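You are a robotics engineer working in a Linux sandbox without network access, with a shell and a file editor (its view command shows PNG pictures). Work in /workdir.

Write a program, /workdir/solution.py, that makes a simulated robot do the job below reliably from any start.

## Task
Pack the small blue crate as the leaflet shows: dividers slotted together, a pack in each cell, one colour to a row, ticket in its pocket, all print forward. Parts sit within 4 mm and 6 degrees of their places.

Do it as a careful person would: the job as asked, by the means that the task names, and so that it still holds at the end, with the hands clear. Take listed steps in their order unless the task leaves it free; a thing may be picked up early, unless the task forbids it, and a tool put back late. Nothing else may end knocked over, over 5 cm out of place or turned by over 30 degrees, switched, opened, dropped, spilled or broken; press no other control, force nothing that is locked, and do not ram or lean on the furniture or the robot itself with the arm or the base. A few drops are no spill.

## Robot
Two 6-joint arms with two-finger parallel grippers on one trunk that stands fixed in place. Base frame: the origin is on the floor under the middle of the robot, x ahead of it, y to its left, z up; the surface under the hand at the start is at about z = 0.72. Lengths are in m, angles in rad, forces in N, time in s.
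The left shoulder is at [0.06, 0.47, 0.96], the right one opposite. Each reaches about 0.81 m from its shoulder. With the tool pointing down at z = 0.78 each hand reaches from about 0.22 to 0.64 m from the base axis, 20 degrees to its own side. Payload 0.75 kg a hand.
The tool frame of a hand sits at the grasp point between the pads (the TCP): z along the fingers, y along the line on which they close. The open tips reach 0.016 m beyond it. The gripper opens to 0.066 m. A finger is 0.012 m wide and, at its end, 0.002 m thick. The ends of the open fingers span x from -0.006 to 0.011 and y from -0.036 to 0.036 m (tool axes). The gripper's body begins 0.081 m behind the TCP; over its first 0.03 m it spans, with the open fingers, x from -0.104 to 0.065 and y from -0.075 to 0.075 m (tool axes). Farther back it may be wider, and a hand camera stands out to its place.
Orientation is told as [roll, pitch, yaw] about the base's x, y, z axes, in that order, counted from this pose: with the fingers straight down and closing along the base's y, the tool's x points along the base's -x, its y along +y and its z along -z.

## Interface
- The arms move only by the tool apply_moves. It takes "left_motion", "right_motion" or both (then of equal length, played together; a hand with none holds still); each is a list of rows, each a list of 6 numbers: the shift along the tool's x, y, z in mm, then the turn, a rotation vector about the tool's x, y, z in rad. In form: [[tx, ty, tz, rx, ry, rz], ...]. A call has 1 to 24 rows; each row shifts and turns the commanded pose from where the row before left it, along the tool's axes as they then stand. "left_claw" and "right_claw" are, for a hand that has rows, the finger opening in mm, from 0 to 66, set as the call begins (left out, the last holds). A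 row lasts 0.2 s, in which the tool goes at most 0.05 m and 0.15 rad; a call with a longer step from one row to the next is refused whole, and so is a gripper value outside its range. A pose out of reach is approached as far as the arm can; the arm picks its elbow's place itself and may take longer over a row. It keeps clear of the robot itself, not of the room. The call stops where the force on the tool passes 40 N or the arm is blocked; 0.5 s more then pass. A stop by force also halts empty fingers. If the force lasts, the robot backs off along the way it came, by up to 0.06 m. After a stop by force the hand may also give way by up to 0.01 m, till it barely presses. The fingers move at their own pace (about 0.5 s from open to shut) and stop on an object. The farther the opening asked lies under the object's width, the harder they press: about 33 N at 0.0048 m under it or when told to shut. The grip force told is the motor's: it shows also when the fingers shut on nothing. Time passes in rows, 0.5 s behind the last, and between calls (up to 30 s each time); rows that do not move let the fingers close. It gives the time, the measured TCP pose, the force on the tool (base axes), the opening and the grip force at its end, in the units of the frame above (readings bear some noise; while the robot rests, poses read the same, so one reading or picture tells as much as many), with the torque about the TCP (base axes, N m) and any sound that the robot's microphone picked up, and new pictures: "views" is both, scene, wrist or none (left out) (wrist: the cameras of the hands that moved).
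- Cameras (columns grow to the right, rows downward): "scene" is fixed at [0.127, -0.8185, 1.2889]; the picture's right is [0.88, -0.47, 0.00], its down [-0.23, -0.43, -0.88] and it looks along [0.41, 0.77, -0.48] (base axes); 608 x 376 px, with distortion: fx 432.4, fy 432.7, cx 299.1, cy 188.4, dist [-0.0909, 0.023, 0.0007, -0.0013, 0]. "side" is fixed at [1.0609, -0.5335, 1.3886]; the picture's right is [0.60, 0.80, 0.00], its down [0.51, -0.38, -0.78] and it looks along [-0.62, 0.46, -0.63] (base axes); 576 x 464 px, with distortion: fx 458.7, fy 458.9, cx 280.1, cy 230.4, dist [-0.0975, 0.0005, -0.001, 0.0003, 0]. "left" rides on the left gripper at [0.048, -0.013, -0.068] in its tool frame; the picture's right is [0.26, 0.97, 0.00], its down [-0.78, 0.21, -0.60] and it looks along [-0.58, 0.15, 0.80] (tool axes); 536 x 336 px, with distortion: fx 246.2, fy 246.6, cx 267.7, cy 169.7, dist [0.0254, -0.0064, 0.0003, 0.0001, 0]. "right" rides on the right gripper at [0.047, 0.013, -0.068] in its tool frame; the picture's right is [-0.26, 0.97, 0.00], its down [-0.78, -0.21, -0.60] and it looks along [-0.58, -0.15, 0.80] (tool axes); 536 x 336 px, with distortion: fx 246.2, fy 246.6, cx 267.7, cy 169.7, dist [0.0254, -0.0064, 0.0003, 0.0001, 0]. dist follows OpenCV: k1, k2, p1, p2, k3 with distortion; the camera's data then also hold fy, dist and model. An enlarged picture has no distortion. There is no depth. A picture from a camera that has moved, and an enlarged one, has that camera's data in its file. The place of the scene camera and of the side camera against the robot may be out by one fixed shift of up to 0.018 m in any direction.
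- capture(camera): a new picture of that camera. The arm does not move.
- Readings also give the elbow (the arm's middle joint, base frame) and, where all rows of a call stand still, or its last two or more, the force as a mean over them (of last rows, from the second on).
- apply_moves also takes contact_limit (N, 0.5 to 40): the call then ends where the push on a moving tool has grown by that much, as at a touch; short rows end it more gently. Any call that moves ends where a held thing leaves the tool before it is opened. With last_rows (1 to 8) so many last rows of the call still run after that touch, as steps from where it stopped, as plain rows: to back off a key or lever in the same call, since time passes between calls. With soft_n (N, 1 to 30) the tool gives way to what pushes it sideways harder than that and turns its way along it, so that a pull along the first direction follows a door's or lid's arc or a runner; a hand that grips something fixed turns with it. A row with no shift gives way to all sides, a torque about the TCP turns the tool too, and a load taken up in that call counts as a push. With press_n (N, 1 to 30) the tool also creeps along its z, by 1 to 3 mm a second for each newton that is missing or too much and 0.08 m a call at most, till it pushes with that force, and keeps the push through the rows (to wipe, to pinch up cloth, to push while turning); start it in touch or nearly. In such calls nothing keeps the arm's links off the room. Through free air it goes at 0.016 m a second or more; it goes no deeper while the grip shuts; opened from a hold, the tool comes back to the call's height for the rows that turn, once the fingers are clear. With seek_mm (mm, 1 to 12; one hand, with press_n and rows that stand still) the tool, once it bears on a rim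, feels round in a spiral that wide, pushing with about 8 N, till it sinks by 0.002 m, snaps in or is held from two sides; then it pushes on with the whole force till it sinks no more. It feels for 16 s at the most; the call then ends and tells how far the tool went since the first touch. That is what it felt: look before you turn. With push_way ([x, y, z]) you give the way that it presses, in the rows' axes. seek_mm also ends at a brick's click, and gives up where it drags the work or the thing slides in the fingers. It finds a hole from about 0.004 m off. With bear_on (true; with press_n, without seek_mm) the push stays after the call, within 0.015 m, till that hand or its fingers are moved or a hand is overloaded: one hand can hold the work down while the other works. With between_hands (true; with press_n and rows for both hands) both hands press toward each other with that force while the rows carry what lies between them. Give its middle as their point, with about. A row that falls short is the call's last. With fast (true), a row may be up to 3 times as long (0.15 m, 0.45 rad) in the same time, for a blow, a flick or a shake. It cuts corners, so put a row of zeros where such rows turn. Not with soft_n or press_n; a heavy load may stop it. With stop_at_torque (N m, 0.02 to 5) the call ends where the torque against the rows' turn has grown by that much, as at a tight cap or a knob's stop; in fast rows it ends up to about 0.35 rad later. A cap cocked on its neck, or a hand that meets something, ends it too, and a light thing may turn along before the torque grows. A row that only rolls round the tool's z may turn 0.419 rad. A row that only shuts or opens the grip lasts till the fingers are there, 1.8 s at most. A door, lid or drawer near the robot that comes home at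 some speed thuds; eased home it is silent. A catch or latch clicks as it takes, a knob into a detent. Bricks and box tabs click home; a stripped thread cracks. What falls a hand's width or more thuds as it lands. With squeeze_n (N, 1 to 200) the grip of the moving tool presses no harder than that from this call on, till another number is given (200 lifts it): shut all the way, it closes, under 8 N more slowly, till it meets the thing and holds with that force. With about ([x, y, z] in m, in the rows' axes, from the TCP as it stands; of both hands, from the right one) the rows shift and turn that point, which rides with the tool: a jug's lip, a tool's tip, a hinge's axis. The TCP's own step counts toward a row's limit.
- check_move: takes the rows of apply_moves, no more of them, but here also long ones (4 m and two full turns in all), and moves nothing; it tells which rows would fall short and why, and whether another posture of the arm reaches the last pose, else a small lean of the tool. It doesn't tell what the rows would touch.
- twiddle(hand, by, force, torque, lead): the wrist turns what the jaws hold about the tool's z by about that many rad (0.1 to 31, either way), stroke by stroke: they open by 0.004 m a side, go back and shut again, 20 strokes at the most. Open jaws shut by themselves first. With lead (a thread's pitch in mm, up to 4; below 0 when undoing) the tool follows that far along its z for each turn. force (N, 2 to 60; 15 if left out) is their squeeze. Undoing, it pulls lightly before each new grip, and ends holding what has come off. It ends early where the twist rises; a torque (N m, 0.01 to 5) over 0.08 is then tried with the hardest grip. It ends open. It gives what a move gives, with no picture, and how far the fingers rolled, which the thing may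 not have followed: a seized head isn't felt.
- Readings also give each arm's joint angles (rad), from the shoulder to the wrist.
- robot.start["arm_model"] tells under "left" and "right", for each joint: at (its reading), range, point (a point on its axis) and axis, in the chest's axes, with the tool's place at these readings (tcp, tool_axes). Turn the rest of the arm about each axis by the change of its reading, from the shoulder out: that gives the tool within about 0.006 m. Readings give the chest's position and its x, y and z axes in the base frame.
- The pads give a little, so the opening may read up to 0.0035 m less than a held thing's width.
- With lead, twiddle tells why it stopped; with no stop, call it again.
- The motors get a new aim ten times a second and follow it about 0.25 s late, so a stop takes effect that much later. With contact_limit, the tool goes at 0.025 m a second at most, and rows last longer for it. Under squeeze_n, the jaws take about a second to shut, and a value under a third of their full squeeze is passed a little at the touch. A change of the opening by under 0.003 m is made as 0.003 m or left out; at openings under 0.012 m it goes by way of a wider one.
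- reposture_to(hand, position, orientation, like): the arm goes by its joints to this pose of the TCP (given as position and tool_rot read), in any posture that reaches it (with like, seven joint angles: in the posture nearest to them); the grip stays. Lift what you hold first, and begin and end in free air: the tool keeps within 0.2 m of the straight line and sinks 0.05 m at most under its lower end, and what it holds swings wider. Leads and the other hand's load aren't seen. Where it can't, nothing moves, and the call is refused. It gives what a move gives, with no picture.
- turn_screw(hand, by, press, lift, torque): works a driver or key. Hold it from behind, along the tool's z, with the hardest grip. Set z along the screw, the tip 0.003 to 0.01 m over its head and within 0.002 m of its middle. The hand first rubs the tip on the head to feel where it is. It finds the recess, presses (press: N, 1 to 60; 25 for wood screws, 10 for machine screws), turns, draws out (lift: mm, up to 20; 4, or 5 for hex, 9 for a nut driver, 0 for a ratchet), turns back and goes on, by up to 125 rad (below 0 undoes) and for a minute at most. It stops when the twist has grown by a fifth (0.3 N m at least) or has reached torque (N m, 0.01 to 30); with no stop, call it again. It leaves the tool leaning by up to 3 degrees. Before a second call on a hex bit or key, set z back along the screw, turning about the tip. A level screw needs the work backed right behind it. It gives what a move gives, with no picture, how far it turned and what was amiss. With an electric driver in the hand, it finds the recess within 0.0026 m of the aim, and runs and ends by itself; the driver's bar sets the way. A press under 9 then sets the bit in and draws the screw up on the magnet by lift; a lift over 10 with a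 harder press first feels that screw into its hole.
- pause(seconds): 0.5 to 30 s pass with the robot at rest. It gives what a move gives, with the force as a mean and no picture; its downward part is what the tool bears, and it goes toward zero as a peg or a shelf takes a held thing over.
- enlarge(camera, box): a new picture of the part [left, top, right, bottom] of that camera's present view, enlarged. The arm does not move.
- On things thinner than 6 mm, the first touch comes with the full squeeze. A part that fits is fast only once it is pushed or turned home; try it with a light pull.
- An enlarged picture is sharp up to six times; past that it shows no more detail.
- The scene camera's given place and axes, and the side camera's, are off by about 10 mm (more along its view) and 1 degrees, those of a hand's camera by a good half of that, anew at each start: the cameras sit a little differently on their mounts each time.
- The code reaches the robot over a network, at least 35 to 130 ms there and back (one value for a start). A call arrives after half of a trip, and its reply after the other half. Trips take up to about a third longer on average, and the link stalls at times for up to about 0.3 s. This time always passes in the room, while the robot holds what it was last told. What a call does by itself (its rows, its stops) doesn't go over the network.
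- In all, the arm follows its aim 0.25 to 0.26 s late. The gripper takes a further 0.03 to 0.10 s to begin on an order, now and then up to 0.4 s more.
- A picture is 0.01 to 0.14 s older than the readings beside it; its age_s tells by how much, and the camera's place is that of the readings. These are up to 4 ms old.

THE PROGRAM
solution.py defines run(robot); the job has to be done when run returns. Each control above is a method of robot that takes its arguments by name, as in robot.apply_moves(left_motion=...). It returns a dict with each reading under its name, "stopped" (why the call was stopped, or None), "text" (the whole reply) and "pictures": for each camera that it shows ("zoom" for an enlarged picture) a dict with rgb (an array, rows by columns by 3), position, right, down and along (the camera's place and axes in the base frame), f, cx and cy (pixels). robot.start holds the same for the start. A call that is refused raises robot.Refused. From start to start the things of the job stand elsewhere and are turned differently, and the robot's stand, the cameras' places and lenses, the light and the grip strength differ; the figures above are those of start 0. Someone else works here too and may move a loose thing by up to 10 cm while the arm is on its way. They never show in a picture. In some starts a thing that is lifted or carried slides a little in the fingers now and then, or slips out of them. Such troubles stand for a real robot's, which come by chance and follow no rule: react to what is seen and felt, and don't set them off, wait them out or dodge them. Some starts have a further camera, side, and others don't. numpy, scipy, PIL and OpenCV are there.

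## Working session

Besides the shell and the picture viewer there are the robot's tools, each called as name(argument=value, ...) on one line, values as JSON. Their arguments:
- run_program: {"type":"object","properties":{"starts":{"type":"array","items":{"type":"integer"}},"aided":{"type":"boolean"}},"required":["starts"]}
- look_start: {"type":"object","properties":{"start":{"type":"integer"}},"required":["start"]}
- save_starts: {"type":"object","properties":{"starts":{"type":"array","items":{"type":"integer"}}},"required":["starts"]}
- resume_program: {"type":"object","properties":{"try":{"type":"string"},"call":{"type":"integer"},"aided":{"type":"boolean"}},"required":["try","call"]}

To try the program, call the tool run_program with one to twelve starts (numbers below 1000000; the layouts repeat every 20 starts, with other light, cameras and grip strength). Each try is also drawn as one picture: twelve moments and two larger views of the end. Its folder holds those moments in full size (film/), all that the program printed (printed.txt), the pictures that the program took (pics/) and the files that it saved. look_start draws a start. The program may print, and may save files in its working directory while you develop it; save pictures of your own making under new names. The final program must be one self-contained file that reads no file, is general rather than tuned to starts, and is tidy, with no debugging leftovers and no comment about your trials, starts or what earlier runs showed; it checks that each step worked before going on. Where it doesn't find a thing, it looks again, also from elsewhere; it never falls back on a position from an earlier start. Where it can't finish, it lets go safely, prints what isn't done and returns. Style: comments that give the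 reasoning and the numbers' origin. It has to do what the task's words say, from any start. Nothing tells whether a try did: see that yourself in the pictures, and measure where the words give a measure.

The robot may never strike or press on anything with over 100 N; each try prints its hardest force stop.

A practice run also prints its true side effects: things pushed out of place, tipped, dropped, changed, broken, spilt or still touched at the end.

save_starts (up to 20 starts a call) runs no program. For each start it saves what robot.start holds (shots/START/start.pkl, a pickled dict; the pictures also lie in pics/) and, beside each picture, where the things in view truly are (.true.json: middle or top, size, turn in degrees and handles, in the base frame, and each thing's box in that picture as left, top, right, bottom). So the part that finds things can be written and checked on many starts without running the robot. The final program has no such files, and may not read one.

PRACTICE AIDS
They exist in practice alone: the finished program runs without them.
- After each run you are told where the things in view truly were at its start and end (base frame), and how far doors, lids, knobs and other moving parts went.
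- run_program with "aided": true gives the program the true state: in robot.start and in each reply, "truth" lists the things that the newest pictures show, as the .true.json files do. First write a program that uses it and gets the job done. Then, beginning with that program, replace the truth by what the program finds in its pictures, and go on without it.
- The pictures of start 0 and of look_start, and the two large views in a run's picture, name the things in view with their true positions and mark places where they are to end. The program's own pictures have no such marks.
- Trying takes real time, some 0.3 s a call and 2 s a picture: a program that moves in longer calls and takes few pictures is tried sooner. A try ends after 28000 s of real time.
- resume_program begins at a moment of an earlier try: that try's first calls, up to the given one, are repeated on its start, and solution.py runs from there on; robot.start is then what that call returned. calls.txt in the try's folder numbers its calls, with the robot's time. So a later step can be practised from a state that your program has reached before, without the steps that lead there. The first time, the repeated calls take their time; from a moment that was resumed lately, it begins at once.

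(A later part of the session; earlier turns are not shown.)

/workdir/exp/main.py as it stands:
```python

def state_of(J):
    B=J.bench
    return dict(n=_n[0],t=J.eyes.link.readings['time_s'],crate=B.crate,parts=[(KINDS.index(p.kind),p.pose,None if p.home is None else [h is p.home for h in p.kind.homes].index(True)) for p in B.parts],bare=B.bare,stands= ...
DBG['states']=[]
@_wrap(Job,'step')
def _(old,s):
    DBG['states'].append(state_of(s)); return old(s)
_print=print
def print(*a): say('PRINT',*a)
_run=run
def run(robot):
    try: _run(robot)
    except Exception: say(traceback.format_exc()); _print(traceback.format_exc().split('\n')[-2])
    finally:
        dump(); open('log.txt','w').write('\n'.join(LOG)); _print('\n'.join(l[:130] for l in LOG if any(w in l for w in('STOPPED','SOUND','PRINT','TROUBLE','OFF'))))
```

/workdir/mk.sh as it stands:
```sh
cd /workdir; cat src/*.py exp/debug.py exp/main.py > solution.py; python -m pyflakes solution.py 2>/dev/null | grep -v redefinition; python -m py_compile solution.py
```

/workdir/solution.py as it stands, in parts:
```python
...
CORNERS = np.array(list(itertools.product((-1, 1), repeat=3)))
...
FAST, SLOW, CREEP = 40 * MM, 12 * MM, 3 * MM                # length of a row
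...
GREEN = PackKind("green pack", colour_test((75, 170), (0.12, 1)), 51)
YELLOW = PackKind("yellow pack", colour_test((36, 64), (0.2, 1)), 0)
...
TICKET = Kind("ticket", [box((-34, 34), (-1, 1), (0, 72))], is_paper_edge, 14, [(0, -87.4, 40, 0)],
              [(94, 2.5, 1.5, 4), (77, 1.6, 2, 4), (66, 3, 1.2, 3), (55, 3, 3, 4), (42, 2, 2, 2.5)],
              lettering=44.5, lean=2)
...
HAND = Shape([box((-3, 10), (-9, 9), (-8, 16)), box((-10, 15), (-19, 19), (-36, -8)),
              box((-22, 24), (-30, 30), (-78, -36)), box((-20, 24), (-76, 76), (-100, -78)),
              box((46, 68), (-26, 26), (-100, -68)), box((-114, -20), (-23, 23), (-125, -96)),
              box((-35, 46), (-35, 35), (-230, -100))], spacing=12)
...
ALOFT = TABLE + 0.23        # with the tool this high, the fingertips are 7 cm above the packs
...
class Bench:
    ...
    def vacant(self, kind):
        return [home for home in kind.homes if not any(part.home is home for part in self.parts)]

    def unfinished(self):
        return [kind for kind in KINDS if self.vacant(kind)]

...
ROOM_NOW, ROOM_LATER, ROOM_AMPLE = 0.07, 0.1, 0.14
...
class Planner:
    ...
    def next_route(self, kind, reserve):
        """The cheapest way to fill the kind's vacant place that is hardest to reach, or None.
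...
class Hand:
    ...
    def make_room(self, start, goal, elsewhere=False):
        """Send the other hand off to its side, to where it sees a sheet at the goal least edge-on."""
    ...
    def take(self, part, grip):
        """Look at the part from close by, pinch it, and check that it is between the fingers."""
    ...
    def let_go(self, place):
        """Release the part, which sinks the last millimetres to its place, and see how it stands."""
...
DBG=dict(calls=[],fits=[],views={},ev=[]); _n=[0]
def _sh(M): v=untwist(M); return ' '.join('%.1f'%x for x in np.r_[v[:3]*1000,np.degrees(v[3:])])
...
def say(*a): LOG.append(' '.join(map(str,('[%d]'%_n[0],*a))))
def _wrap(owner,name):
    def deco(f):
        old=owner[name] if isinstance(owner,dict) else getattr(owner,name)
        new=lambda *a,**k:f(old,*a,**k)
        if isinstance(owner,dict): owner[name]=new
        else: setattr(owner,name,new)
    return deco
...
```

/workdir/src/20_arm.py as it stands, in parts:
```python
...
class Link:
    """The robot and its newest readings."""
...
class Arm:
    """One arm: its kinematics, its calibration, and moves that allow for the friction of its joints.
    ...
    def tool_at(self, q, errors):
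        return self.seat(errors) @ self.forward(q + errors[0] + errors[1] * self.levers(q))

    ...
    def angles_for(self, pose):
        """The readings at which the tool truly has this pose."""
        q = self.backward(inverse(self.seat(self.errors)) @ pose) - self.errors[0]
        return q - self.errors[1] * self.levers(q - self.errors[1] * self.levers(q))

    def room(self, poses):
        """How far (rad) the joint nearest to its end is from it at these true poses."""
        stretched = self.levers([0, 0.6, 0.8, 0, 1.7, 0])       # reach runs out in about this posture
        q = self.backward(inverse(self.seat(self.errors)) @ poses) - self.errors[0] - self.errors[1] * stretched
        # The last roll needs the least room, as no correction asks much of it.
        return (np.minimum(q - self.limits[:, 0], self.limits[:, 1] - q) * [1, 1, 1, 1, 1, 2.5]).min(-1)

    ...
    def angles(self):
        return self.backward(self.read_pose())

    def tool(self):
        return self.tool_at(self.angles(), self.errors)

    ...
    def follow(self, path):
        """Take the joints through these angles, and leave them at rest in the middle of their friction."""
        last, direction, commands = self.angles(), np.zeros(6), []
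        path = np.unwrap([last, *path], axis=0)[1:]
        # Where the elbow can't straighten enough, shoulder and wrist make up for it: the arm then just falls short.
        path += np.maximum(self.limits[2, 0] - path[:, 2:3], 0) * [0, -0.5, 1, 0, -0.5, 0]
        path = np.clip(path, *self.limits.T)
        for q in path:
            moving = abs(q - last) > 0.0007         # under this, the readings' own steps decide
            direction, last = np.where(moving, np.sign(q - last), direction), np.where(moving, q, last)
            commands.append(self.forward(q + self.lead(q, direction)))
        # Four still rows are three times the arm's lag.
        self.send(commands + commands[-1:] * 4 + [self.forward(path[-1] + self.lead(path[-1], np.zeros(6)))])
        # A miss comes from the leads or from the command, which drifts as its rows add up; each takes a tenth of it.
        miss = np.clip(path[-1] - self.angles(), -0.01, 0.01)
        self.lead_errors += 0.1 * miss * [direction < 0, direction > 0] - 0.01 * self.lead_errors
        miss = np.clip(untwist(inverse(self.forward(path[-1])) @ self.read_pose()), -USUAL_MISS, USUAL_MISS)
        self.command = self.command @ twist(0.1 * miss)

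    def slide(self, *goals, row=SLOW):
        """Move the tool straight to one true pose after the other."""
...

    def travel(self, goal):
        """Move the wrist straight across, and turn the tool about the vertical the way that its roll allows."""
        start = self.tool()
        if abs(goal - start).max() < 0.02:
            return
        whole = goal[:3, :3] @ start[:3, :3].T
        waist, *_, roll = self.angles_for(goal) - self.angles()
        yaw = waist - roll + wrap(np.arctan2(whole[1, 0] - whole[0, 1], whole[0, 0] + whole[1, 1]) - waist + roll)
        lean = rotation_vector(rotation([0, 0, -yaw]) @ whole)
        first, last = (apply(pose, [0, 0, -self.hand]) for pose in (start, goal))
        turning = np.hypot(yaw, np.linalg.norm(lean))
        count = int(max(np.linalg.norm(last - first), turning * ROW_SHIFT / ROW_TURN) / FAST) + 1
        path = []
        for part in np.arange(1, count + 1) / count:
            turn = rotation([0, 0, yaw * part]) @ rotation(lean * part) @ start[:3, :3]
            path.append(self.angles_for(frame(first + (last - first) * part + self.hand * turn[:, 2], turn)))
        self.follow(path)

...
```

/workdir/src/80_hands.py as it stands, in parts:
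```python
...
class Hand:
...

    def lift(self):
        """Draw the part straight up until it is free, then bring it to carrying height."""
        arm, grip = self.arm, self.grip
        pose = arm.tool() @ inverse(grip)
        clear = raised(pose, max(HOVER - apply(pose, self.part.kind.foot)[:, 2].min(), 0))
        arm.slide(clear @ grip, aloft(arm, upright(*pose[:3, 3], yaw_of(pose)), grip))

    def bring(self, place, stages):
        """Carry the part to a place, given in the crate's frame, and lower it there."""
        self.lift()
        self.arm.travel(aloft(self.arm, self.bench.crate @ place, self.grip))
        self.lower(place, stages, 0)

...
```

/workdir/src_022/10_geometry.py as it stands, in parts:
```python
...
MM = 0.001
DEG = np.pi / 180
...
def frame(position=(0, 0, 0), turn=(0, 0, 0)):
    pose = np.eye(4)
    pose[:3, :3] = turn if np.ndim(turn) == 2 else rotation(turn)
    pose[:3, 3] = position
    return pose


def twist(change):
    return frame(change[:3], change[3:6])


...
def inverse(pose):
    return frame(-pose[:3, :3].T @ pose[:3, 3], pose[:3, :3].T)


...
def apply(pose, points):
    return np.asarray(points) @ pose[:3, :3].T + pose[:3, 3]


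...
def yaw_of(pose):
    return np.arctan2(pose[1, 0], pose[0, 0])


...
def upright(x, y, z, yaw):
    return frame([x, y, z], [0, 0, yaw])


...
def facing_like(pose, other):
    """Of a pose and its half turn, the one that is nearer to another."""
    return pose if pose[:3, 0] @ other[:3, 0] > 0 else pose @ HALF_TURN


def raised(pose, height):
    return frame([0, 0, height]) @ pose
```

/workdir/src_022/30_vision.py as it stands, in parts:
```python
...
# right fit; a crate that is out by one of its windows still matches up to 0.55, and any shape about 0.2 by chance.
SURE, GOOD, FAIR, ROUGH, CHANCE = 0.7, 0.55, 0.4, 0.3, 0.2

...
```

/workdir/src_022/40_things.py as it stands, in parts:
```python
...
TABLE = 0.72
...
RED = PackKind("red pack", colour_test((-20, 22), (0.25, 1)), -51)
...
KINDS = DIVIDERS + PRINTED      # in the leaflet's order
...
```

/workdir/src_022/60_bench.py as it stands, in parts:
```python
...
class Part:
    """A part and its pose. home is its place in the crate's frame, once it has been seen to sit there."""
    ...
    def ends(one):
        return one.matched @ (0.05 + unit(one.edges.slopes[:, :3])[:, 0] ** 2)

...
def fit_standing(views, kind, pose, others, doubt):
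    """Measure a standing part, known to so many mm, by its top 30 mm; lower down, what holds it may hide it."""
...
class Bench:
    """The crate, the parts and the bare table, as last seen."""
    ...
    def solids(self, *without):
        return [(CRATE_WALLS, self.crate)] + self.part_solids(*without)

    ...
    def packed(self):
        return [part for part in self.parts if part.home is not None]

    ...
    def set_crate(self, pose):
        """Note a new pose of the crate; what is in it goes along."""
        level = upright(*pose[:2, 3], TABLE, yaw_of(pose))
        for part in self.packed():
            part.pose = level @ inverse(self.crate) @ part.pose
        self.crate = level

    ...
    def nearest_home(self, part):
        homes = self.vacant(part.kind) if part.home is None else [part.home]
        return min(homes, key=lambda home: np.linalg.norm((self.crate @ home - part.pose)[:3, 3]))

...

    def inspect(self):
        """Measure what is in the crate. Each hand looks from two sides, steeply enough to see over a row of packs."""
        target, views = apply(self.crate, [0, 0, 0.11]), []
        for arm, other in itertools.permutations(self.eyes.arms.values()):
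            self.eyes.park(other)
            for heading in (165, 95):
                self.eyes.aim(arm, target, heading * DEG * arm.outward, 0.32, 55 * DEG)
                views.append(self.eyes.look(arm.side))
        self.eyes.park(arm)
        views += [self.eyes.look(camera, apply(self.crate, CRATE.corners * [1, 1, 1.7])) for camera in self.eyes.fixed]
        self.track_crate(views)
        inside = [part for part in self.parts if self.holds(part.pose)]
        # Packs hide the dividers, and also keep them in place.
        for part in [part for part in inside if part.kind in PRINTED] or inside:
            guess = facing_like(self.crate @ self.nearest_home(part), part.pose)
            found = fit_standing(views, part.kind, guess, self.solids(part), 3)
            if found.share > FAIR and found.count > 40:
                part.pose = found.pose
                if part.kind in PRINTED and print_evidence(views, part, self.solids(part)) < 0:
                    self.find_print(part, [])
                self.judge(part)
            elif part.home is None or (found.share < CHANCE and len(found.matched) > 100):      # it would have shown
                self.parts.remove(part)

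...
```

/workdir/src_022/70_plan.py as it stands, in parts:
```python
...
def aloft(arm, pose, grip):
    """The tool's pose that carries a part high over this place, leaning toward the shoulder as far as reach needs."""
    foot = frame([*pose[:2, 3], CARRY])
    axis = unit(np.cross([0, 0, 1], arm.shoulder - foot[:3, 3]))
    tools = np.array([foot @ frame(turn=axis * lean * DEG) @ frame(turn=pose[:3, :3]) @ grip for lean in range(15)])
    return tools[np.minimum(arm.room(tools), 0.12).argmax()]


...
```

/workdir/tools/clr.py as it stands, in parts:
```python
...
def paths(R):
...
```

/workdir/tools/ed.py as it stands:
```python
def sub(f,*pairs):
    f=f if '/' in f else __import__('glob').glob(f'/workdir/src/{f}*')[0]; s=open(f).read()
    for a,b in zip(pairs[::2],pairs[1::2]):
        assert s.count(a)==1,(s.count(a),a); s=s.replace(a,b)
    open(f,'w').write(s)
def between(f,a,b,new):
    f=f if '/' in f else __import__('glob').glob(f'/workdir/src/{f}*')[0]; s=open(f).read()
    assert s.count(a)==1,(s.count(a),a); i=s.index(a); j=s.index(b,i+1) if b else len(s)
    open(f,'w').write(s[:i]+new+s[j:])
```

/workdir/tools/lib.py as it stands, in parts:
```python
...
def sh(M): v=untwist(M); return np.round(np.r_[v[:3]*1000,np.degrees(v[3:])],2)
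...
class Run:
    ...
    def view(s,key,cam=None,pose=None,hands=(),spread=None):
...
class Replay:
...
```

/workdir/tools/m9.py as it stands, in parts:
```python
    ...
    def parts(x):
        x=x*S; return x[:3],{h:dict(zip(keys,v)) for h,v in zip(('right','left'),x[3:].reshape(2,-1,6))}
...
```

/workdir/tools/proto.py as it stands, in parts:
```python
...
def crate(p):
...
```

```bash
cd /workdir/tools; cat > z8.py <<'E'
from clr import *
for name,n1 in(('024_start269',663),):
    R=Run(name); C=R.D['states'][-1]['crate']; G=twist(np.r_[5.9*MM,0,126.1*MM,0,-144*DEG,0]); ends={}
    for n,a,Q,r in paths(R):
        if n1<=n<=n1+2: ends[n]=a.tool(),r; P=inverse(C)@a.tool()@inverse(G); print('read',n,sh(P).round(0),(apply(P,RED.solid.corners)[:,2].min()/MM).round(0),r['time_s']); A=a
    a=A; a.link.readings.update(ends[n1][1]); path=[]; a.follow=lambda p:path.extend(p); a.travel(ends[n1+2][0])
    p=np.unwrap([a.angles(),*path],axis=0)[1:]; c=np.clip(p+np.maximum(a.limits[2,0]-p[:,2:3],0)*[0,-.5,1,0,-.5,0],*a.limits.T); print(a.limits.T)
    for i,(q,q2) in enumerate(zip(p,c)):
        P=inverse(C)@a.tool_at(q2,a.errors)@inverse(G); print(i,sh(P).round(0),(apply(P,RED.solid.corners)[:,2].min()/MM).round(0),q.round(2),abs(q-q2).max().round(2))
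E
python z8.py
```

```text
read 663 [  77. -201.  165.   -0.    1.  108.] 164.0 1448.3
read 664 [ 22.  37. 154.  -5.  -2. -87.] 150.0 1453.7
read 665 [-89. -53. 161.  -0.  -1.   0.] 161.0 1457.9
[[-3.   -1.77  0.46 -1.5   0.25 -3.  ]
 [ 3.    1.17  3.06  1.5   2.15  3.  ]]
0 [  91. -195.  165.   -0.    1.  115.] 164.0 [0.99 0.8  0.61 0.44 1.27 2.34] 0.0
1 [ 104. -187.  165.   -0.    1.  122.] 164.0 [0.99 0.8  0.62 0.49 1.32 2.23] 0.0
2 [ 116. -178.  164.   -0.    1.  129.] 164.0 [0.99 0.79 0.63 0.53 1.38 2.12] 0.0
3 [ 127. -167.  164.   -1.    1.  135.] 164.0 [0.99 0.79 0.64 0.57 1.44 2.02] 0.0
4 [ 137. -155.  164.   -1.    1.  142.] 164.0 [0.98 0.79 0.65 0.6  1.5  1.92] 0.0
5 [ 145. -142.  164.   -1.    1.  149.] 164.0 [0.98 0.78 0.66 0.62 1.57 1.82] 0.0
6 [ 152. -128.  164.   -1.    1.  156.] 164.0 [0.98 0.78 0.67 0.63 1.63 1.72] 0.0
7 [ 157. -113.  164.   -1.    1.  163.] 164.0 [0.98 0.77 0.67 0.64 1.7  1.62] 0.0
8 [160. -98. 164.  -1.   1. 169.] 163.0 [0.98 0.77 0.68 0.64 1.77 1.52] 0.0
9 [162. -82. 164.  -1.   1. 176.] 163.0 [0.98 0.76 0.69 0.63 1.84 1.42] 0.0
10 [ 162.  -66.  164.    1.   -0. -177.] 163.0 [0.98 0.76 0.7  0.61 1.9  1.32] 0.0
11 [ 160.  -51.  164.    0.   -0. -170.] 163.0 [0.98 0.76 0.71 0.59 1.97 1.21] 0.0
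12 [ 156.  -36.  164.    0.   -0. -163.] 163.0 [0.98 0.75 0.71 0.56 2.03 1.1 ] 0.0
13 [ 151.  -21.  163.    0.   -0. -157.] 163.0 [0.98 0.75 0.72 0.51 2.09 0.99] 0.0
14 [ 144.   -7.  163.    0.   -0. -150.] 163.0 [0.98 0.74 0.73 0.46 2.14 0.86] 0.0
15 [ 134.   -6.  160.   -1.   -2. -144.] 158.0 [0.98 0.74 0.74 0.4  2.19 0.73] 0.04
16 [ 121.   -5.  156.   -3.   -4. -138.] 152.0 [0.97 0.74 0.74 0.33 2.23 0.59] 0.08
17 [ 107.   -3.  152.   -5.   -6. -131.] 147.0 [0.97 0.73 0.75 0.25 2.26 0.45] 0.11
18 [  92.    0.  150.   -7.   -6. -124.] 144.0 [0.97 0.73 0.76 0.17 2.28 0.3 ] 0.13
19 [  76.    5.  148.   -8.   -6. -116.] 142.0 [0.97 0.72 0.76 0.08 2.29 0.14] 0.14
20 [  61.   12.  148.   -8.   -6. -109.] 142.0 [ 0.97  0.72  0.77 -0.02  2.29 -0.02] 0.14
21 [  46.   20.  149.   -7.   -5. -101.] 143.0 [ 0.97  0.72  0.78 -0.11  2.28 -0.17] 0.13
22 [ 32.  29. 151.  -6.  -3. -94.] 146.0 [ 0.97  0.71  0.78 -0.19  2.26 -0.32] 0.11
23 [ 21.  39. 154.  -5.  -2. -87.] 151.0 [ 0.97  0.71  0.79 -0.28  2.23 -0.47] 0.08
24 [ 11.  49. 158.  -2.  -1. -81.] 156.0 [ 0.97  0.71  0.8  -0.35  2.19 -0.61] 0.04
25 [  2.  58. 162.  -0.  -0. -75.] 162.0 [ 0.97  0.7   0.8  -0.41  2.14 -0.74] 0.0
26 [-12.  54. 162.  -0.  -0. -68.] 162.0 [ 0.97  0.7   0.81 -0.47  2.09 -0.87] 0.0
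27 [-25.  48. 162.  -0.  -0. -61.] 162.0 [ 0.97  0.7   0.82 -0.51  2.03 -0.98] 0.0
28 [-38.  41. 162.  -0.  -0. -54.] 162.0 [ 0.96  0.69  0.82 -0.55  1.97 -1.09] 0.0
29 [-49.  32. 162.  -0.  -0. -48.] 162.0 [ 0.96  0.69  0.83 -0.58  1.9  -1.2 ] 0.0
30 [-59.  23. 162.  -0.  -0. -41.] 161.0 [ 0.96  0.69  0.83 -0.6   1.83 -1.3 ] 0.0
31 [-68.  12. 162.  -0.  -0. -34.] 161.0 [ 0.96  0.68  0.84 -0.62  1.76 -1.4 ] 0.0
32 [-75.   0. 162.  -0.  -0. -27.] 161.0 [ 0.96  0.68  0.85 -0.62  1.69 -1.5 ] 0.0
33 [-81. -12. 162.  -0.  -1. -20.] 161.0 [ 0.96  0.68  0.85 -0.62  1.62 -1.59] 0.0
34 [-86. -26. 161.  -0.  -1. -13.] 161.0 [ 0.96  0.67  0.86 -0.62  1.55 -1.69] 0.0
35 [-88. -39. 161.  -0.  -1.  -7.] 161.0 [ 0.96  0.67  0.86 -0.6   1.48 -1.79] 0.0
36 [-89. -53. 161.  -0.  -1.   0.] 161.0 [ 0.96  0.67  0.87 -0.59  1.41 -1.88] 0.0
```

```bash
cd /workdir/tools; cat > dip.py <<'E'
from lib import *
import re,inspect as ins
def un(s): v=np.array(s.split(),float); return twist(np.r_[v[:3]*MM,v[3:]*DEG])
out=[]
for d in sorted(glob.glob('/workdir/runs/'+sys.argv[1]+'*')):
    R=Run(d.split('/')[-1]); L=Link(Replay(R)); arms={h:Arm(L,h) for h in('right','left')}
    for l in open(d+'/log.txt'):
        m=re.match(r'\[(\d+)\] (.*) (left|right) from (.*) to (.*) grip (.*)',l)
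        if not m: continue
        S=[s for s in R.D['states'] if s['n']<=int(m[1])][-1]; a=arms[m[3]]; a.errors=S['arms'][m[3]][0]; K=[k for k in KINDS if k.name==m[2]][0]
        P,pl,G=un(m[4]),un(m[5]),un(m[6]); s=aloft(a,upright(*P[:3,3],yaw_of(P)),G); g=aloft(a,S['crate']@pl,G)
        a.tool=lambda:s; a.angles=lambda:a.angles_for(s); path=[]; a.follow=lambda p:path.extend(p)
        load=apply(inverse(G),K.solid.corners)
        a.travel(g,load) if 'load' in ins.signature(a.travel).parameters else a.travel(g)
        if not path: continue
        p=np.unwrap([a.angles(),*path],axis=0)[1:]; c=np.clip(p+np.maximum(a.limits[2,0]-p[:,2:3],0)*[0,-.5,1,0,-.5,0],*a.limits.T)
        z=[(apply(a.tool_at(q,a.errors),load)[:,2].min()-TABLE)/MM for q in c]
        out.append((round(min(z)),round(max(z)),round(z[0]),round(z[-1]),d.split('/')[-1],m[1],m[2],m[3],len(p),abs(p-c).max(0).round(2),abs(np.diff(c,axis=0)).max(initial=0).round(2)))
out.sort(key=lambda o:o[0]); print(len(out),np.percentile([o[0] for o in out],[1,5,10,50]),'highest',max(o[1] for o in out))
for o in out[:14]: print(*o)
E
python dip.py '02[1-4]'
```

```text
523 [160.44 162.   163.   165.  ] highest 165
139 165 163 165 022_start215 580 yellow pack right 38 [0.   0.   0.   0.   0.16 0.  ] 0.16
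142 165 164 165 024_start249 729 red pack right 37 [0.   0.   0.   0.   0.16 0.  ] 0.16
143 165 164 165 024_start269 653 red pack right 37 [0.   0.   0.   0.   0.15 0.  ] 0.16
157 165 164 165 021_start209 702 red pack right 37 [0.   0.   0.   0.   0.05 0.  ] 0.15
160 164 164 160 022_start218 205 short divider right 11 [0. 0. 0. 0. 0. 0.] 0.17
160 165 165 160 022_start999998 155 long divider right 24 [0. 0. 0. 0. 0. 0.] 0.17
162 165 165 162 021_start205 333 green pack right 17 [0. 0. 0. 0. 0. 0.] 0.09
162 165 165 162 021_start206 611 yellow pack left 14 [0. 0. 0. 0. 0. 0.] 0.3
162 165 165 162 021_start206 821 red pack left 11 [0. 0. 0. 0. 0. 0.] 0.29
162 164 164 162 021_start207 533 yellow pack right 6 [0. 0. 0. 0. 0. 0.] 0.16
162 165 165 162 021_start210 218 short divider right 13 [0. 0. 0. 0. 0. 0.] 0.15
162 165 165 162 021_start210 613 red pack left 15 [0. 0. 0. 0. 0. 0.] 0.3
162 165 165 162 021_start211 279 short divider right 26 [0. 0. 0. 0. 0. 0.] 0.1
162 165 165 162 021_start211 382 green pack left 14 [0. 0. 0. 0. 0. 0.] 0.33
```

```bash
cd /workdir/tools; python - <<'E'
import pickle,glob,numpy as np,collections
S=collections.defaultdict(list)
for d in sorted(glob.glob('/workdir/runs/01[5-8]*')+glob.glob('/workdir/runs/02[1-4]*')):
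    D=pickle.load(open(d+'/dbg.pkl','rb'))
    for f in D['fits']:
        if tuple(f['reaches'])==(7.5,4,2) and sum(v[1] in('left','right') for v in f['views'])==4: S[f['shape']].append((round(float(f['share']),2),int(f['count']),d.split('/')[-1].replace('start',''),f['n']))
for k,v in S.items(): print(k,len(v),'min count',min(x[1] for x in v),sorted(v)[:5])
E
head -30 ../exp/inject3.py
```

```text
GREEN.shape 833 min count 69 [(0.25, 69, '024_269', 769), (0.26, 75, '024_269', 819), (0.62, 287, '017_176', 1074), (0.66, 313, '017_176', 872), (0.67, 314, '017_176', 1012)]
YELLOW.shape 639 min count 212 [(0.51, 238, '017_168', 887), (0.52, 246, '017_168', 825), (0.55, 263, '017_168', 785), (0.56, 245, '015_146', 769), (0.58, 268, '015_146', 769)]
RED.shape 466 min count 237 [(0.68, 389, '017_176', 1074), (0.69, 400, '017_176', 1012), (0.7, 299, '017_176', 1012), (0.7, 303, '017_176', 1074), (0.75, 331, '016_155', 3481)]
TICKET.shape 64 min count 104 [(0.61, 104, '024_269', 819), (0.64, 108, '022_219', 858), (0.65, 105, '024_249', 903), (0.67, 161, '021_209', 931), (0.68, 142, '022_215', 939)]
LONG.shape 218 min count 438 [(0.6, 517, '021_207', 198), (0.63, 558, '021_210', 218), (0.65, 637, '017_176', 194), (0.65, 641, '017_176', 216), (0.66, 628, '021_210', 218)]
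SHORT.shape 112 min count 251 [(0.74, 311, '021_207', 305), (0.74, 316, '021_210', 325), (0.77, 327, '017_176', 354), (0.77, 396, '017_176', 354), (0.77, 406, '022_214', 309)]
_F=dict(done=set(),off=False)
def _once(k):
    if k in _F['done']: return False
    _F['done'].add(k); say('TROUBLE INJECT',k); return True
@_wrap(globals(),'touches')
def _(old,points,solids,margin):
    r=old(points,solids,margin)
    return r&False if _F['off'] and len(solids)==1 and solids[0][0] is fingers(3) else r
@_wrap(Hand,'measure_standing')
def _(old,s,part):
    old(s,part); n=len(s.bench.packed())
    if part.kind is SHORT and _once(('offcentre',n)): part.pose=part.pose@frame([.021,0,0]); _F['off']=n==3
@_wrap(Job,'step')
def _(old,s):
    old(s)
    if len(s.bench.packed())>=4: s.steps=99
```

```bash
cd /workdir; rm -rf src_024; cp -r src src_024; cd tools; python - <<'E'
from ed import *
sub('20','''    def room(self, poses):
''','''    def attainable(self, q):
        """These joint angles, or an array of them, kept within the joints' ends."""
        # Where the elbow can't straighten enough, shoulder and wrist make up for it: the arm then just falls short.
        return np.clip(q + np.maximum(self.limits[2, 0] - q[..., 2:3], 0) * [0, -0.5, 1, 0, -0.5, 0], *self.limits.T)

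    def held_high(self, pose, load):
        """The pose, raised by as much as a joint at its end would tip the load (points in the tool's axes) down."""
        lowest = apply(pose, load)[:, 2].min()
        for _ in range(4):      # rising bends the wrist further, so each round makes good only about two thirds
            reached = self.tool_at(self.attainable(self.angles_for(pose)), self.errors)
            pose = raised(pose, np.clip(lowest - apply(reached, load)[:, 2].min(), 0, 0.02))
        return pose

    def room(self, poses):
''','''        path = np.unwrap([last, *path], axis=0)[1:]
        # Where the elbow can't straighten enough, shoulder and wrist make up for it: the arm then just falls short.
        path += np.maximum(self.limits[2, 0] - path[:, 2:3], 0) * [0, -0.5, 1, 0, -0.5, 0]
        path = np.clip(path, *self.limits.T)
''','''        path = self.attainable(np.unwrap([last, *path], axis=0)[1:])
''','''    def travel(self, goal):''','''    def travel(self, goal, load=None):''',
'''            path.append(self.angles_for(frame(first + (last - first) * part + self.hand * turn[:, 2], turn)))
''','''            pose = frame(first + (last - first) * part + self.hand * turn[:, 2], turn)
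            path.append(self.angles_for(pose if load is None else self.held_high(pose, load)))
''')
sub('80','''    def lift(self):
        """Draw the part straight up until it is free, then bring it to carrying height."""
''','''    def lift_over(self, goal):
        """Draw the part straight up until it is free, then take it at carrying height to above another pose."""
''','''        arm.slide(clear @ grip, aloft(arm, upright(*pose[:3, 3], yaw_of(pose)), grip))
''','''        arm.slide(clear @ grip, aloft(arm, upright(*pose[:3, 3], yaw_of(pose)), grip))
        arm.travel(aloft(arm, goal, grip), apply(inverse(grip), self.part.kind.solid.corners))
''','''        self.lift()
        self.arm.travel(aloft(self.arm, self.bench.crate @ place, self.grip))
''','''        self.lift_over(self.bench.crate @ place)
''','''        self.lift()
        arm.travel(aloft(arm, origin, grip))
''','''        self.lift_over(origin)
''')
sub('60','''    def inspect(self):
''','''    def fit_at_home(self, views, part):
        """Measure a part in the crate. A knock can turn a pack by 15 degrees in its cell, so it is sought so, too."""
        home, found = facing_like(self.crate @ self.nearest_home(part), part.pose), []
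        for turn in (0, -10, 10) if part.kind.is_pack else (0,):
            found.append(fit_standing(views, part.kind, home @ upright(0, 0, 0, turn * DEG), self.solids(part), 3))
            if found[-1].share > SURE:
                break
        # An unturned part is the likeliest, so another fit has to be clearly better.
        return max(found, key=lambda one: one.count * (1.1 if one is found[0] else 1))

    def inspect(self):
''','''            guess = facing_like(self.crate @ self.nearest_home(part), part.pose)
            found = fit_standing(views, part.kind, guess, self.solids(part), 3)
''','''            found = self.fit_at_home(views, part)
''','''(found.share < CHANCE and len(found.matched) > 100):      # it would have shown''','''len(found.matched) > 100:     # with that many edges in view, it would have shown''')
sub('30','''SURE, GOOD, FAIR, ROUGH, CHANCE = 0.7, 0.55, 0.4, 0.3, 0.2''','''SURE, GOOD, FAIR, ROUGH = 0.7, 0.55, 0.4, 0.3''')
E
grep -n "CHANCE\|\.lift()" ../src/*; python dip.py '02[1-4]' | head -8
cat > z10.py <<'E'
from lib import *
for name,n in(('024_start269',769),('024_start269',819),('024_start249',903),('017_start168',887)):
    R=Run(name); F=[f for f in R.fits if f['n']==n and f['shape'].endswith('.shape') and tuple(f['reaches'])==(7.5,4,2)]; views=[R.view(*v) for v in F[0]['views']]; S=R.D['states'][-1]
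    B=Bench(None); B.crate=S['crate']
    for k,p,h in S['parts']:
        P=Part(KINDS[k],p); P.home=None if h is None else KINDS[k].homes[h]; B.parts.append(P)
    B.set_crate([p for k,p in F[0]['others'] if k=='CRATE_WALLS'][0]); t=time.time()
    print(name,n,' | '.join('%.2f %.1f %.1f %.1f'%(f.share,*sh(inverse(B.crate@P.home)@f.pose)[[0,1,5]]) for P in B.packed() if P.kind.is_pack for f in [B.fit_at_home(views,P)]),round(time.time()-t,1))
E
python z10.py
```

```text
523 [162. 162. 163. 165.] highest 165
160 164 164 160 022_start218 205 short divider right 11 [0. 0. 0. 0. 0. 0.] 0.17
160 165 165 160 022_start999998 155 long divider right 24 [0. 0. 0. 0. 0. 0.] 0.17
162 165 165 162 021_start205 333 green pack right 17 [0. 0. 0. 0. 0. 0.] 0.09
162 165 165 162 021_start206 611 yellow pack left 14 [0. 0. 0. 0. 0. 0.] 0.3
162 165 165 162 021_start206 821 red pack left 11 [0. 0. 0. 0. 0. 0.] 0.29
162 164 164 162 021_start207 533 yellow pack right 6 [0. 0. 0. 0. 0. 0.] 0.16
162 165 165 162 021_start210 218 short divider right 13 [0. 0. 0. 0. 0. 0.] 0.15
024_start269 769 0.71 -0.6 1.3 0.0 | 0.74 -0.3 -0.8 0.4 | 0.83 -3.7 0.7 -12.2 | 0.86 0.4 -1.4 -0.5 | 0.87 0.1 0.9 0.1 | 0.87 -1.0 1.2 -0.5 | 0.86 1.8 -0.2 -0.2 | 0.82 -2.6 1.1 0.8 | 0.87 0.2 -0.5 0.1 0.7
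024_start269 819 0.70 -0.7 1.3 0.0 | 0.77 -0.0 -0.8 0.3 | 0.78 -3.4 0.4 -12.1 | 0.84 0.4 -1.5 -0.4 | 0.82 -0.0 1.0 0.0 | 0.81 -0.7 0.9 -0.2 | 0.84 1.8 -0.3 1.0 | 0.81 -2.7 1.0 0.6 | 0.85 0.2 -0.8 0.1 0.6
024_start249 903 0.82 0.3 2.3 -0.1 | 0.85 -0.3 0.1 -0.3 | 0.84 -1.2 0.8 -3.2 | 0.92 2.0 1.5 0.2 | 0.92 0.9 -0.9 -0.2 | 0.90 -0.0 -0.1 -0.0 | 0.87 -0.1 0.6 0.1 | 0.87 0.2 -0.6 0.0 | 0.92 -0.1 -0.6 0.3 0.7
017_start168 887 0.69 0.8 0.5 -0.2 | 0.76 -0.7 1.1 0.4 | 0.78 0.2 1.2 0.1 | 0.52 2.1 1.0 -0.2 | 0.63 -1.0 1.1 0.9 | 0.62 1.6 0.0 -0.6 | 0.93 -0.2 0.2 -0.0 | 0.90 0.8 0.8 -0.1 | 0.91 -0.7 0.2 0.5 2.0
```

```bash
cd /workdir/tools; cat > z11.py <<'E'
from clr import *
out=[]; HP=np.concatenate([np.where(CORNERS<0,b[:3],b[3:6]) for b in HAND.boxes])
for d in sorted(glob.glob('/workdir/runs/02[12]*')):
    R=Run(d.split('/')[-1])
    for n,a,Q,r in paths(R):
        if len(Q)<9: continue
        T=[a.tool_at(q,a.errors) for q in Q]
        if min(T[0][2,3],T[-1][2,3])>ALOFT-.005: out.append((round((min(apply(t,HP)[:,2].min() for t in T)-TABLE)/MM),d.split('/')[-1],n,round(r[a.side+'_grip_width']/MM)))
print(len(out),sorted(out)[:8])
E
python z11.py
cd ..; cat > exp/inject5.py <<'E'
# a packed green pack is really turned, unknown to the job; later a packed yellow one is "not recognised" once
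_H=set()
@_wrap(Job,'step')
def _(old,s):
    B=s.bench
    if B.unfinished()[0] is RED and 'turn' not in _H:
        _H.add('turn'); p=[p for p in B.packed() if p.kind is GREEN][_n[0]%3]; home,pose=p.home,p.pose; p.home=None
        leg=s.planner.next_route(GREEN,ROOM_NOW).legs[-1]; h=s.hands[leg.arm]; a=(11 if _n[0]%2 else -11)*DEG
        h.make_room(pose,pose); h.take(p,leg.grip); p.pose=p.pose@upright(0,0,0,a); leg.arm.slide(raised(p.pose,2*MM)@h.grip,row=CREEP); h.let_go(home)
        say('TROUBLE INJECT turned',_sh(inverse(B.crate@home)@p.pose)); p.home,p.pose=home,pose
    old(s)
@_wrap(Bench,'fit_at_home')
def _(old,s,views,part):
    F=old(s,views,part)
    if part.kind is YELLOW and not s.vacant(TICKET) and 'lost' not in _H: _H.add('lost'); say('TROUBLE INJECT lost'); F=F._replace(share=.3)
    DBG['last']=F; return F
E
sh mk.sh; cat exp/inject5.py >> solution.py; python -m py_compile solution.py
```

```text
3101 [(177, '022_start123456', 37, 66), (184, '021_start223', 55, 66), (186, '022_start218', 57, 66), (188, '021_start204', 10, 66), (190, '022_start214', 37, 66), (191, '022_start214', 35, 66), (192, '021_start223', 554, 3), (195, '021_start210', 53, 66)]
```

run_program(starts=[269,215,281])

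```text
start 269: the program ran to its end; ended at 1810 s after 983 calls; force stops 0; side effects: none; picture: runs/025_start269/film.png
truly, at the start (base frame, m): small crate middle [0.381, -0.146, 0.764], turned 166.0 degrees; long divider middle [0.374, -0.327, 0.765], turned 5.0 degrees; short divider middle [0.381, -0.406, 0.765], turned 5.0 degrees; long divider middle [0.378, -0.366, 0.765], turned 5.0 degrees; short divider middle [0.385, -0.446, 0.765], turned 5.0 degrees; order ticket middle [0.389, -0.487, 0.766], turned 5.0 degrees; garlic pack middle [0.344, 0.226, 0.794], turned -85.0 degrees; garlic pack middle [0.434, 0.129, 0.794], turned -83.0 degrees; garlic pack middle [0.254, 0.323, 0.794], turned -86.0 degrees; salted pack middle [0.409, 0.341, 0.794], turned -80.0 degrees; salted pack middle [0.279, 0.111, 0.794], turned -82.0 degrees; salted pack middle [0.332, 0.332, 0.794], turned -83.0 degrees; chilli pack middle [0.267, 0.217, 0.794], turned -80.0 degrees; chilli pack middle [0.356, 0.12, 0.794], turned -86.0 degrees; chilli pack middle [0.421, 0.235, 0.794], turned -82.0 degrees; flavour tray middle [0.344, 0.226, 0.727], turned -83.0 degrees
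truly, at the end (base frame, m): small crate middle [0.382, -0.146, 0.764], turned 166.0 degrees; long divider middle [0.374, -0.175, 0.761], turned 166.0 degrees; short divider middle [0.336, -0.139, 0.761], turned -104.0 degrees; long divider middle [0.387, -0.125, 0.761], turned 166.0 degrees; short divider middle [0.425, -0.161, 0.761], turned -104.0 degrees; order ticket middle [0.401, -0.067, 0.796], turned 166.0 degrees; garlic pack middle [0.456, -0.223, 0.794], turned 166.0 degrees; garlic pack middle [0.277, -0.179, 0.794], turned 166.0 degrees; garlic pack middle [0.367, -0.201, 0.794], turned 166.0 degrees; salted pack middle [0.292, -0.128, 0.794], turned 166.0 degrees; salted pack middle [0.469, -0.173, 0.794], turned 166.0 degrees; salted pack middle [0.382, -0.151, 0.794], turned 166.0 degrees; chilli pack middle [0.395, -0.101, 0.794], turned 166.0 degrees; chilli pack middle [0.483, -0.123, 0.794], turned 166.0 degrees; chilli pack middle [0.306, -0.079, 0.794], turned 165.0 degrees; stiff open pouch middle [0.475, 0.76, 0.815], turned -95.0 degrees
truly, parts that move: bench scale power button slides from 0 (shut) to 2 (open) mm: -0 at the start, -0 to -0 on the way, -0 at the end
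[641] TROUBLE INJECT turned -1.9 -1.7 -0.2 0.0 -0.1 -10.5
[674]    judged red pack OFF -3.4 0.4 -0.2 0.0 0.1 0.3 0.62 0.35/115
[799]    judged green pack OFF -1.5 -1.2 0.9 0.1 -0.1 -10.1 0.67 0.40/288
[897] TROUBLE INJECT lost
[897] TROUBLE parts gone 1
[897] TROUBLE no yellow pack is left standing
[897] PRINT Setback: no yellow pack is left standing.
[983] PRINT The crate is packed.

start 215: the program ran to its end; ended at 2365 s after 1357 calls; force stops 0; side effects: none; picture: runs/025_start215/film.png
truly, at the start (base frame, m): small crate middle [0.446, -0.06, 0.764], turned 177.0 degrees; long divider middle [0.419, -0.28, 0.765], turned 6.0 degrees; short divider middle [0.427, -0.36, 0.765], turned 6.0 degrees; long divider middle [0.423, -0.32, 0.765], turned 6.0 degrees; short divider middle [0.431, -0.4, 0.765], turned 6.0 degrees; order ticket middle [0.435, -0.44, 0.766], turned 6.0 degrees; garlic pack middle [0.394, 0.276, 0.794], turned -85.0 degrees; garlic pack middle [0.484, 0.179, 0.794], turned -83.0 degrees; garlic pack middle [0.304, 0.373, 0.794], turned -86.0 degrees; salted pack middle [0.459, 0.391, 0.794], turned -80.0 degrees; salted pack middle [0.329, 0.161, 0.794], turned -82.0 degrees; salted pack middle [0.382, 0.382, 0.794], turned -83.0 degrees; chilli pack middle [0.317, 0.267, 0.794], turned -80.0 degrees; chilli pack middle [0.406, 0.17, 0.794], turned -86.0 degrees; chilli pack middle [0.471, 0.285, 0.794], turned -82.0 degrees; flavour tray middle [0.394, 0.276, 0.727], turned -83.0 degrees
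truly, at the end (base frame, m): small crate middle [0.446, -0.059, 0.764], turned 177.0 degrees; long divider middle [0.445, -0.088, 0.761], turned 177.0 degrees; short divider middle [0.4, -0.061, 0.761], turned -92.0 degrees; long divider middle [0.447, -0.038, 0.761], turned 178.0 degrees; short divider middle [0.491, -0.065, 0.761], turned -93.0 degrees; order ticket middle [0.45, 0.023, 0.796], turned 178.0 degrees; garlic pack middle [0.537, -0.119, 0.794], turned 178.0 degrees; garlic pack middle [0.351, -0.11, 0.794], turned 178.0 degrees; garlic pack middle [0.443, -0.115, 0.794], turned 178.0 degrees; salted pack middle [0.355, -0.059, 0.794], turned 178.0 degrees; salted pack middle [0.537, -0.069, 0.794], turned 178.0 degrees; salted pack middle [0.447, -0.064, 0.794], turned 177.0 degrees; chilli pack middle [0.54, -0.016, 0.794], turned 177.0 degrees; chilli pack middle [0.356, -0.009, 0.794], turned 177.0 degrees; chilli pack middle [0.45, -0.012, 0.794], turned 178.0 degrees; divider stand middle [0.427, -0.361, 0.734], turned -84.0 degrees
truly, parts that move: bench scale tare button slides from 0 (shut) to 2 (open) mm: -0 at the start, -0 to -0 on the way, -0 at the end
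[372]    judged green pack OFF 2.0 1.7 0.3 -0.1 -0.1 0.6 0.84 0.75/255
[537]    judged green pack OFF -0.2 2.6 0.5 0.1 0.1 0.3 0.85 0.75/466
[760] TROUBLE INJECT turned -1.1 -1.8 0.2 -0.0 -0.1 10.9
[840]    judged red pack OFF -2.5 -1.1 0.2 0.1 0.1 -0.3 0.91 0.69/229
[927]    judged green pack OFF -1.3 -0.7 0.7 0.1 0.1 10.5 0.81 0.70/450
[1056] TROUBLE INJECT lost
[1056] TROUBLE parts gone 1
[1056] TROUBLE no yellow pack is left standing
[1056] PRINT Setback: no yellow pack is left standing.
[1096] TROUBLE the fingers missed a yellow pack
[1096] PRINT Setback: the fingers missed a yellow pack.
[1138] TROUBLE the fingers missed a yellow pack
[1138] PRINT Setback: the fingers missed a yellow pack.
[1179] TROUBLE a yellow pack is not where it was
[1179] PRINT Setback: a yellow pack is not where it was.
[1223] TROUBLE the fingers missed a yellow pack
[1223] PRINT Setback: the fingers missed a yellow pack.
[1268] TROUBLE the fingers missed a yellow pack
[1268] PRINT Setback: the fingers missed a yellow pack.
[1309] TROUBLE a yellow pack is not where it was
[1309] PRINT Setback: a yellow pack is not where it was.
[1353] TROUBLE the fingers missed a yellow pack
[1353] PRINT Setback: the fingers missed a yellow pack.
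[1357] PRINT Not done. Not in place: 1 x yellow pack.

start 281: the program ran to its end; ended at 1850 s after 1119 calls; force stops 0; side effects: none; picture: runs/025_start281/film.png
truly, at the start (base frame, m): small crate middle [0.419, -0.106, 0.764], turned -9.0 degrees; long divider middle [0.453, -0.311, 0.765], turned 19.0 degrees; short divider middle [0.48, -0.387, 0.765], turned 19.0 degrees; long divider middle [0.467, -0.349, 0.765], turned 19.0 degrees; short divider middle [0.493, -0.424, 0.765], turned 19.0 degrees; order ticket middle [0.507, -0.463, 0.766], turned 19.0 degrees; garlic pack middle [0.396, 0.26, 0.794], turned -82.0 degrees; garlic pack middle [0.49, 0.167, 0.794], turned -81.0 degrees; garlic pack middle [0.301, 0.352, 0.794], turned -84.0 degrees; salted pack middle [0.455, 0.378, 0.794], turned -78.0 degrees; salted pack middle [0.336, 0.141, 0.794], turned -79.0 degrees; salted pack middle [0.378, 0.365, 0.794], turned -81.0 degrees; chilli pack middle [0.319, 0.247, 0.794], turned -78.0 degrees; chilli pack middle [0.413, 0.154, 0.794], turned -84.0 degrees; chilli pack middle [0.473, 0.272, 0.794], turned -79.0 degrees; flavour tray middle [0.396, 0.26, 0.727], turned -81.0 degrees
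truly, at the end (base frame, m): small crate middle [0.42, -0.106, 0.764], turned -9.0 degrees; long divider middle [0.417, -0.126, 0.761], turned -9.0 degrees; short divider middle [0.467, -0.107, 0.761], turned 81.0 degrees; long divider middle [0.425, -0.076, 0.761], turned -8.0 degrees; short divider middle [0.376, -0.094, 0.761], turned 81.0 degrees; order ticket middle [0.408, -0.186, 0.796], turned -9.0 degrees; garlic pack middle [0.521, -0.066, 0.794], turned -9.0 degrees; garlic pack middle [0.338, -0.037, 0.794], turned -8.0 degrees; garlic pack middle [0.429, -0.05, 0.794], turned -9.0 degrees; salted pack middle [0.328, -0.088, 0.794], turned -9.0 degrees; salted pack middle [0.512, -0.114, 0.794], turned -9.0 degrees; salted pack middle [0.42, -0.101, 0.794], turned -9.0 degrees; chilli pack middle [0.505, -0.166, 0.794], turned -9.0 degrees; chilli pack middle [0.413, -0.153, 0.794], turned -9.0 degrees; chilli pack middle [0.322, -0.138, 0.794], turned -9.0 degrees; bench scale power button middle [0.524, 0.558, 0.747], slid to -0.0 (shut 0.0, open 0.002)
truly, parts that move: bench scale power button slides from 0 (shut) to 2 (open) mm: -0 at the start, -0 to -0 on the way, -0 at the end; bench scale tare button slides from 0 (shut) to 2 (open) mm: -0 at the start, -0 to -0 on the way, -0 at the end
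[681] TROUBLE INJECT turned -1.6 -0.7 0.4 -0.2 -0.1 11.3
[745]    judged red pack OFF 2.4 1.1 0.2 -0.1 -0.0 -0.0 0.81 0.72/265
[916]    judged green pack OFF -2.0 -0.5 0.3 -0.0 0.1 11.3 0.84 0.79/483
[1023] TROUBLE INJECT lost
[1023] TROUBLE parts gone 1
[1023] TROUBLE no yellow pack is left standing
[1023] PRINT Setback: no yellow pack is left standing.
[1119] PRINT The crate is packed.
```

```bash
cd /workdir; sed -n '/INJECT lost/,$p' runs/025_start215/log.txt | grep -v "judged.* ok" | cut -c1-170 | head -30; cd tools; python - <<'E'
from lib import *
for nm,a,b in(('025_start215',1057,1096),('025_start269',898,950),('025_start281',1024,1080)):
    R=Run(nm); C=R.D['states'][-1]['crate']; print(nm)
    for f in R.fits:
        if a<f['n']<b and f['shape']=='YELLOW.shape' and f['reaches'][0]==12.5 and f['share']>.35: print(f['n'],len(f['views']),'%.2f/%d'%(f['share'],f['count']),sh(inverse(C)@f['out']).round(0),sh(f['out'])[:2].round(0))
E
```

```text
[1056] TROUBLE INJECT lost
[1056] TROUBLE parts gone 1
[1056] TROUBLE no yellow pack is left standing
[1056] PRINT Setback: no yellow pack is left standing.
[1056] inspect
[1088]    print yellow pack 0.31
[1088] yellow pack right from 442.6 -524.9 726.2 -0.0 -0.3 5.6 to -92.0 0.0 6.0 0.0 0.0 0.0 grip 26.1 0.0 127.1 0.0 -156.0 0.0
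[1093]    stands -0.8 0.1 0.0 0.0 0.3 -0.6 0.44 0.20/28
[1096] TROUBLE the fingers missed a yellow pack
[1096] PRINT Setback: the fingers missed a yellow pack.
[1098] inspect
[1129]    print yellow pack 0.33
[1129] yellow pack left from 523.5 273.3 724.4 0.0 -0.0 96.6 to 203.9 -152.9 0.0 0.0 0.0 102.7 grip 0.0 0.0 128.0 0.0 180.0 0.0
[1135]    stands -3.0 -11.7 -0.2 0.0 0.0 1.1 0.45 0.01/26
[1138] TROUBLE the fingers missed a yellow pack
[1138] PRINT Setback: the fingers missed a yellow pack.
[1140] inspect
[1174]    print yellow pack 0.42
[1174] yellow pack right from 428.1 -526.5 726.2 0.1 -0.1 4.7 to -92.0 0.0 6.0 0.0 0.0 0.0 grip 26.1 0.0 127.1 0.0 -156.0 0.0
[1179] TROUBLE a yellow pack is not where it was
[1179]    stands 0.0 0.0 0.0 0.0 0.0 0.0 0.27 0.01/19
[1179] PRINT Setback: a yellow pack is not where it was.
[1180] inspect
[1214]    print yellow pack 0.36
[1214] yellow pack right from 430.1 -526.2 726.1 0.0 -0.2 5.0 to -92.0 0.0 6.0 0.0 0.0 0.0 grip 26.1 0.0 127.1 0.0 -156.0 0.0
[1219]    stands 1.3 0.7 0.0 -0.0 0.2 -0.2 0.43 0.16/29
[1223] TROUBLE the fingers missed a yellow pack
[1223] PRINT Setback: the fingers missed a yellow pack.
[1225] inspect
[1259]    print yellow pack 0.39
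025_start215
1085 4 0.36/118 [111. 360.   6.   0.   0. -81.] [ 325. -421.]
1085 4 0.36/106 [  15.  211.    5.    0.   -0. -178.] [ 428. -276.]
1085 4 0.54/101 [ -12.  459.    6.   -0.   -0. -172.] [ 443. -525.]
1085 4 0.43/68 [-67. 327.   6.  -0.  -0. -84.] [ 504. -396.]
1085 4 0.54/57 [ -42.  210.    5.    0.   -0. -179.] [ 484. -278.]
1085 3 0.52/57 [  -9. -573.    5.   -0.    0. -175.] [489. 505.]
025_start269
925 2 0.90/26 [-95.  -2.   4.  -0.  -0.  -2.] [ 476. -174.]
925 4 0.43/80 [ 46. 269.   8.  -0.  -0. -70.] [ 271. -400.]
925 4 0.51/66 [  9. 367.   7.  -0.  -0. -70.] [ 281. -503.]
925 4 0.49/91 [-106.  433.    5.   -0.    0. -161.] [ 376. -597.]
925 3 0.50/54 [ 115. -584.    5.   -0.   -0. -163.] [423. 443.]
944 4 0.83/179 [-93.   1.   6.  -0.   0.   1.] [ 474. -176.]
025_start281
1054 4 0.38/101 [  34. -385.    5.   -0.    0.  118.] [ 397. -488.]
1054 4 0.36/117 [  56. -354.    6.    0.   -0.  119.] [ 423. -462.]
1074 4 0.68/101 [ 94.  -2.   6.  -0.   0. 179.] [ 515. -119.]
1074 8 0.39/175 [  41. -376.    2.    0.   -0.  118.] [ 405. -481.]
1074 8 0.40/129 [  58. -355.    5.   -0.    0.  118.] [ 425. -463.]
1074 6 0.46/98 [  88. -510.    5.    0.   -0.   12.] [ 431. -621.]
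```

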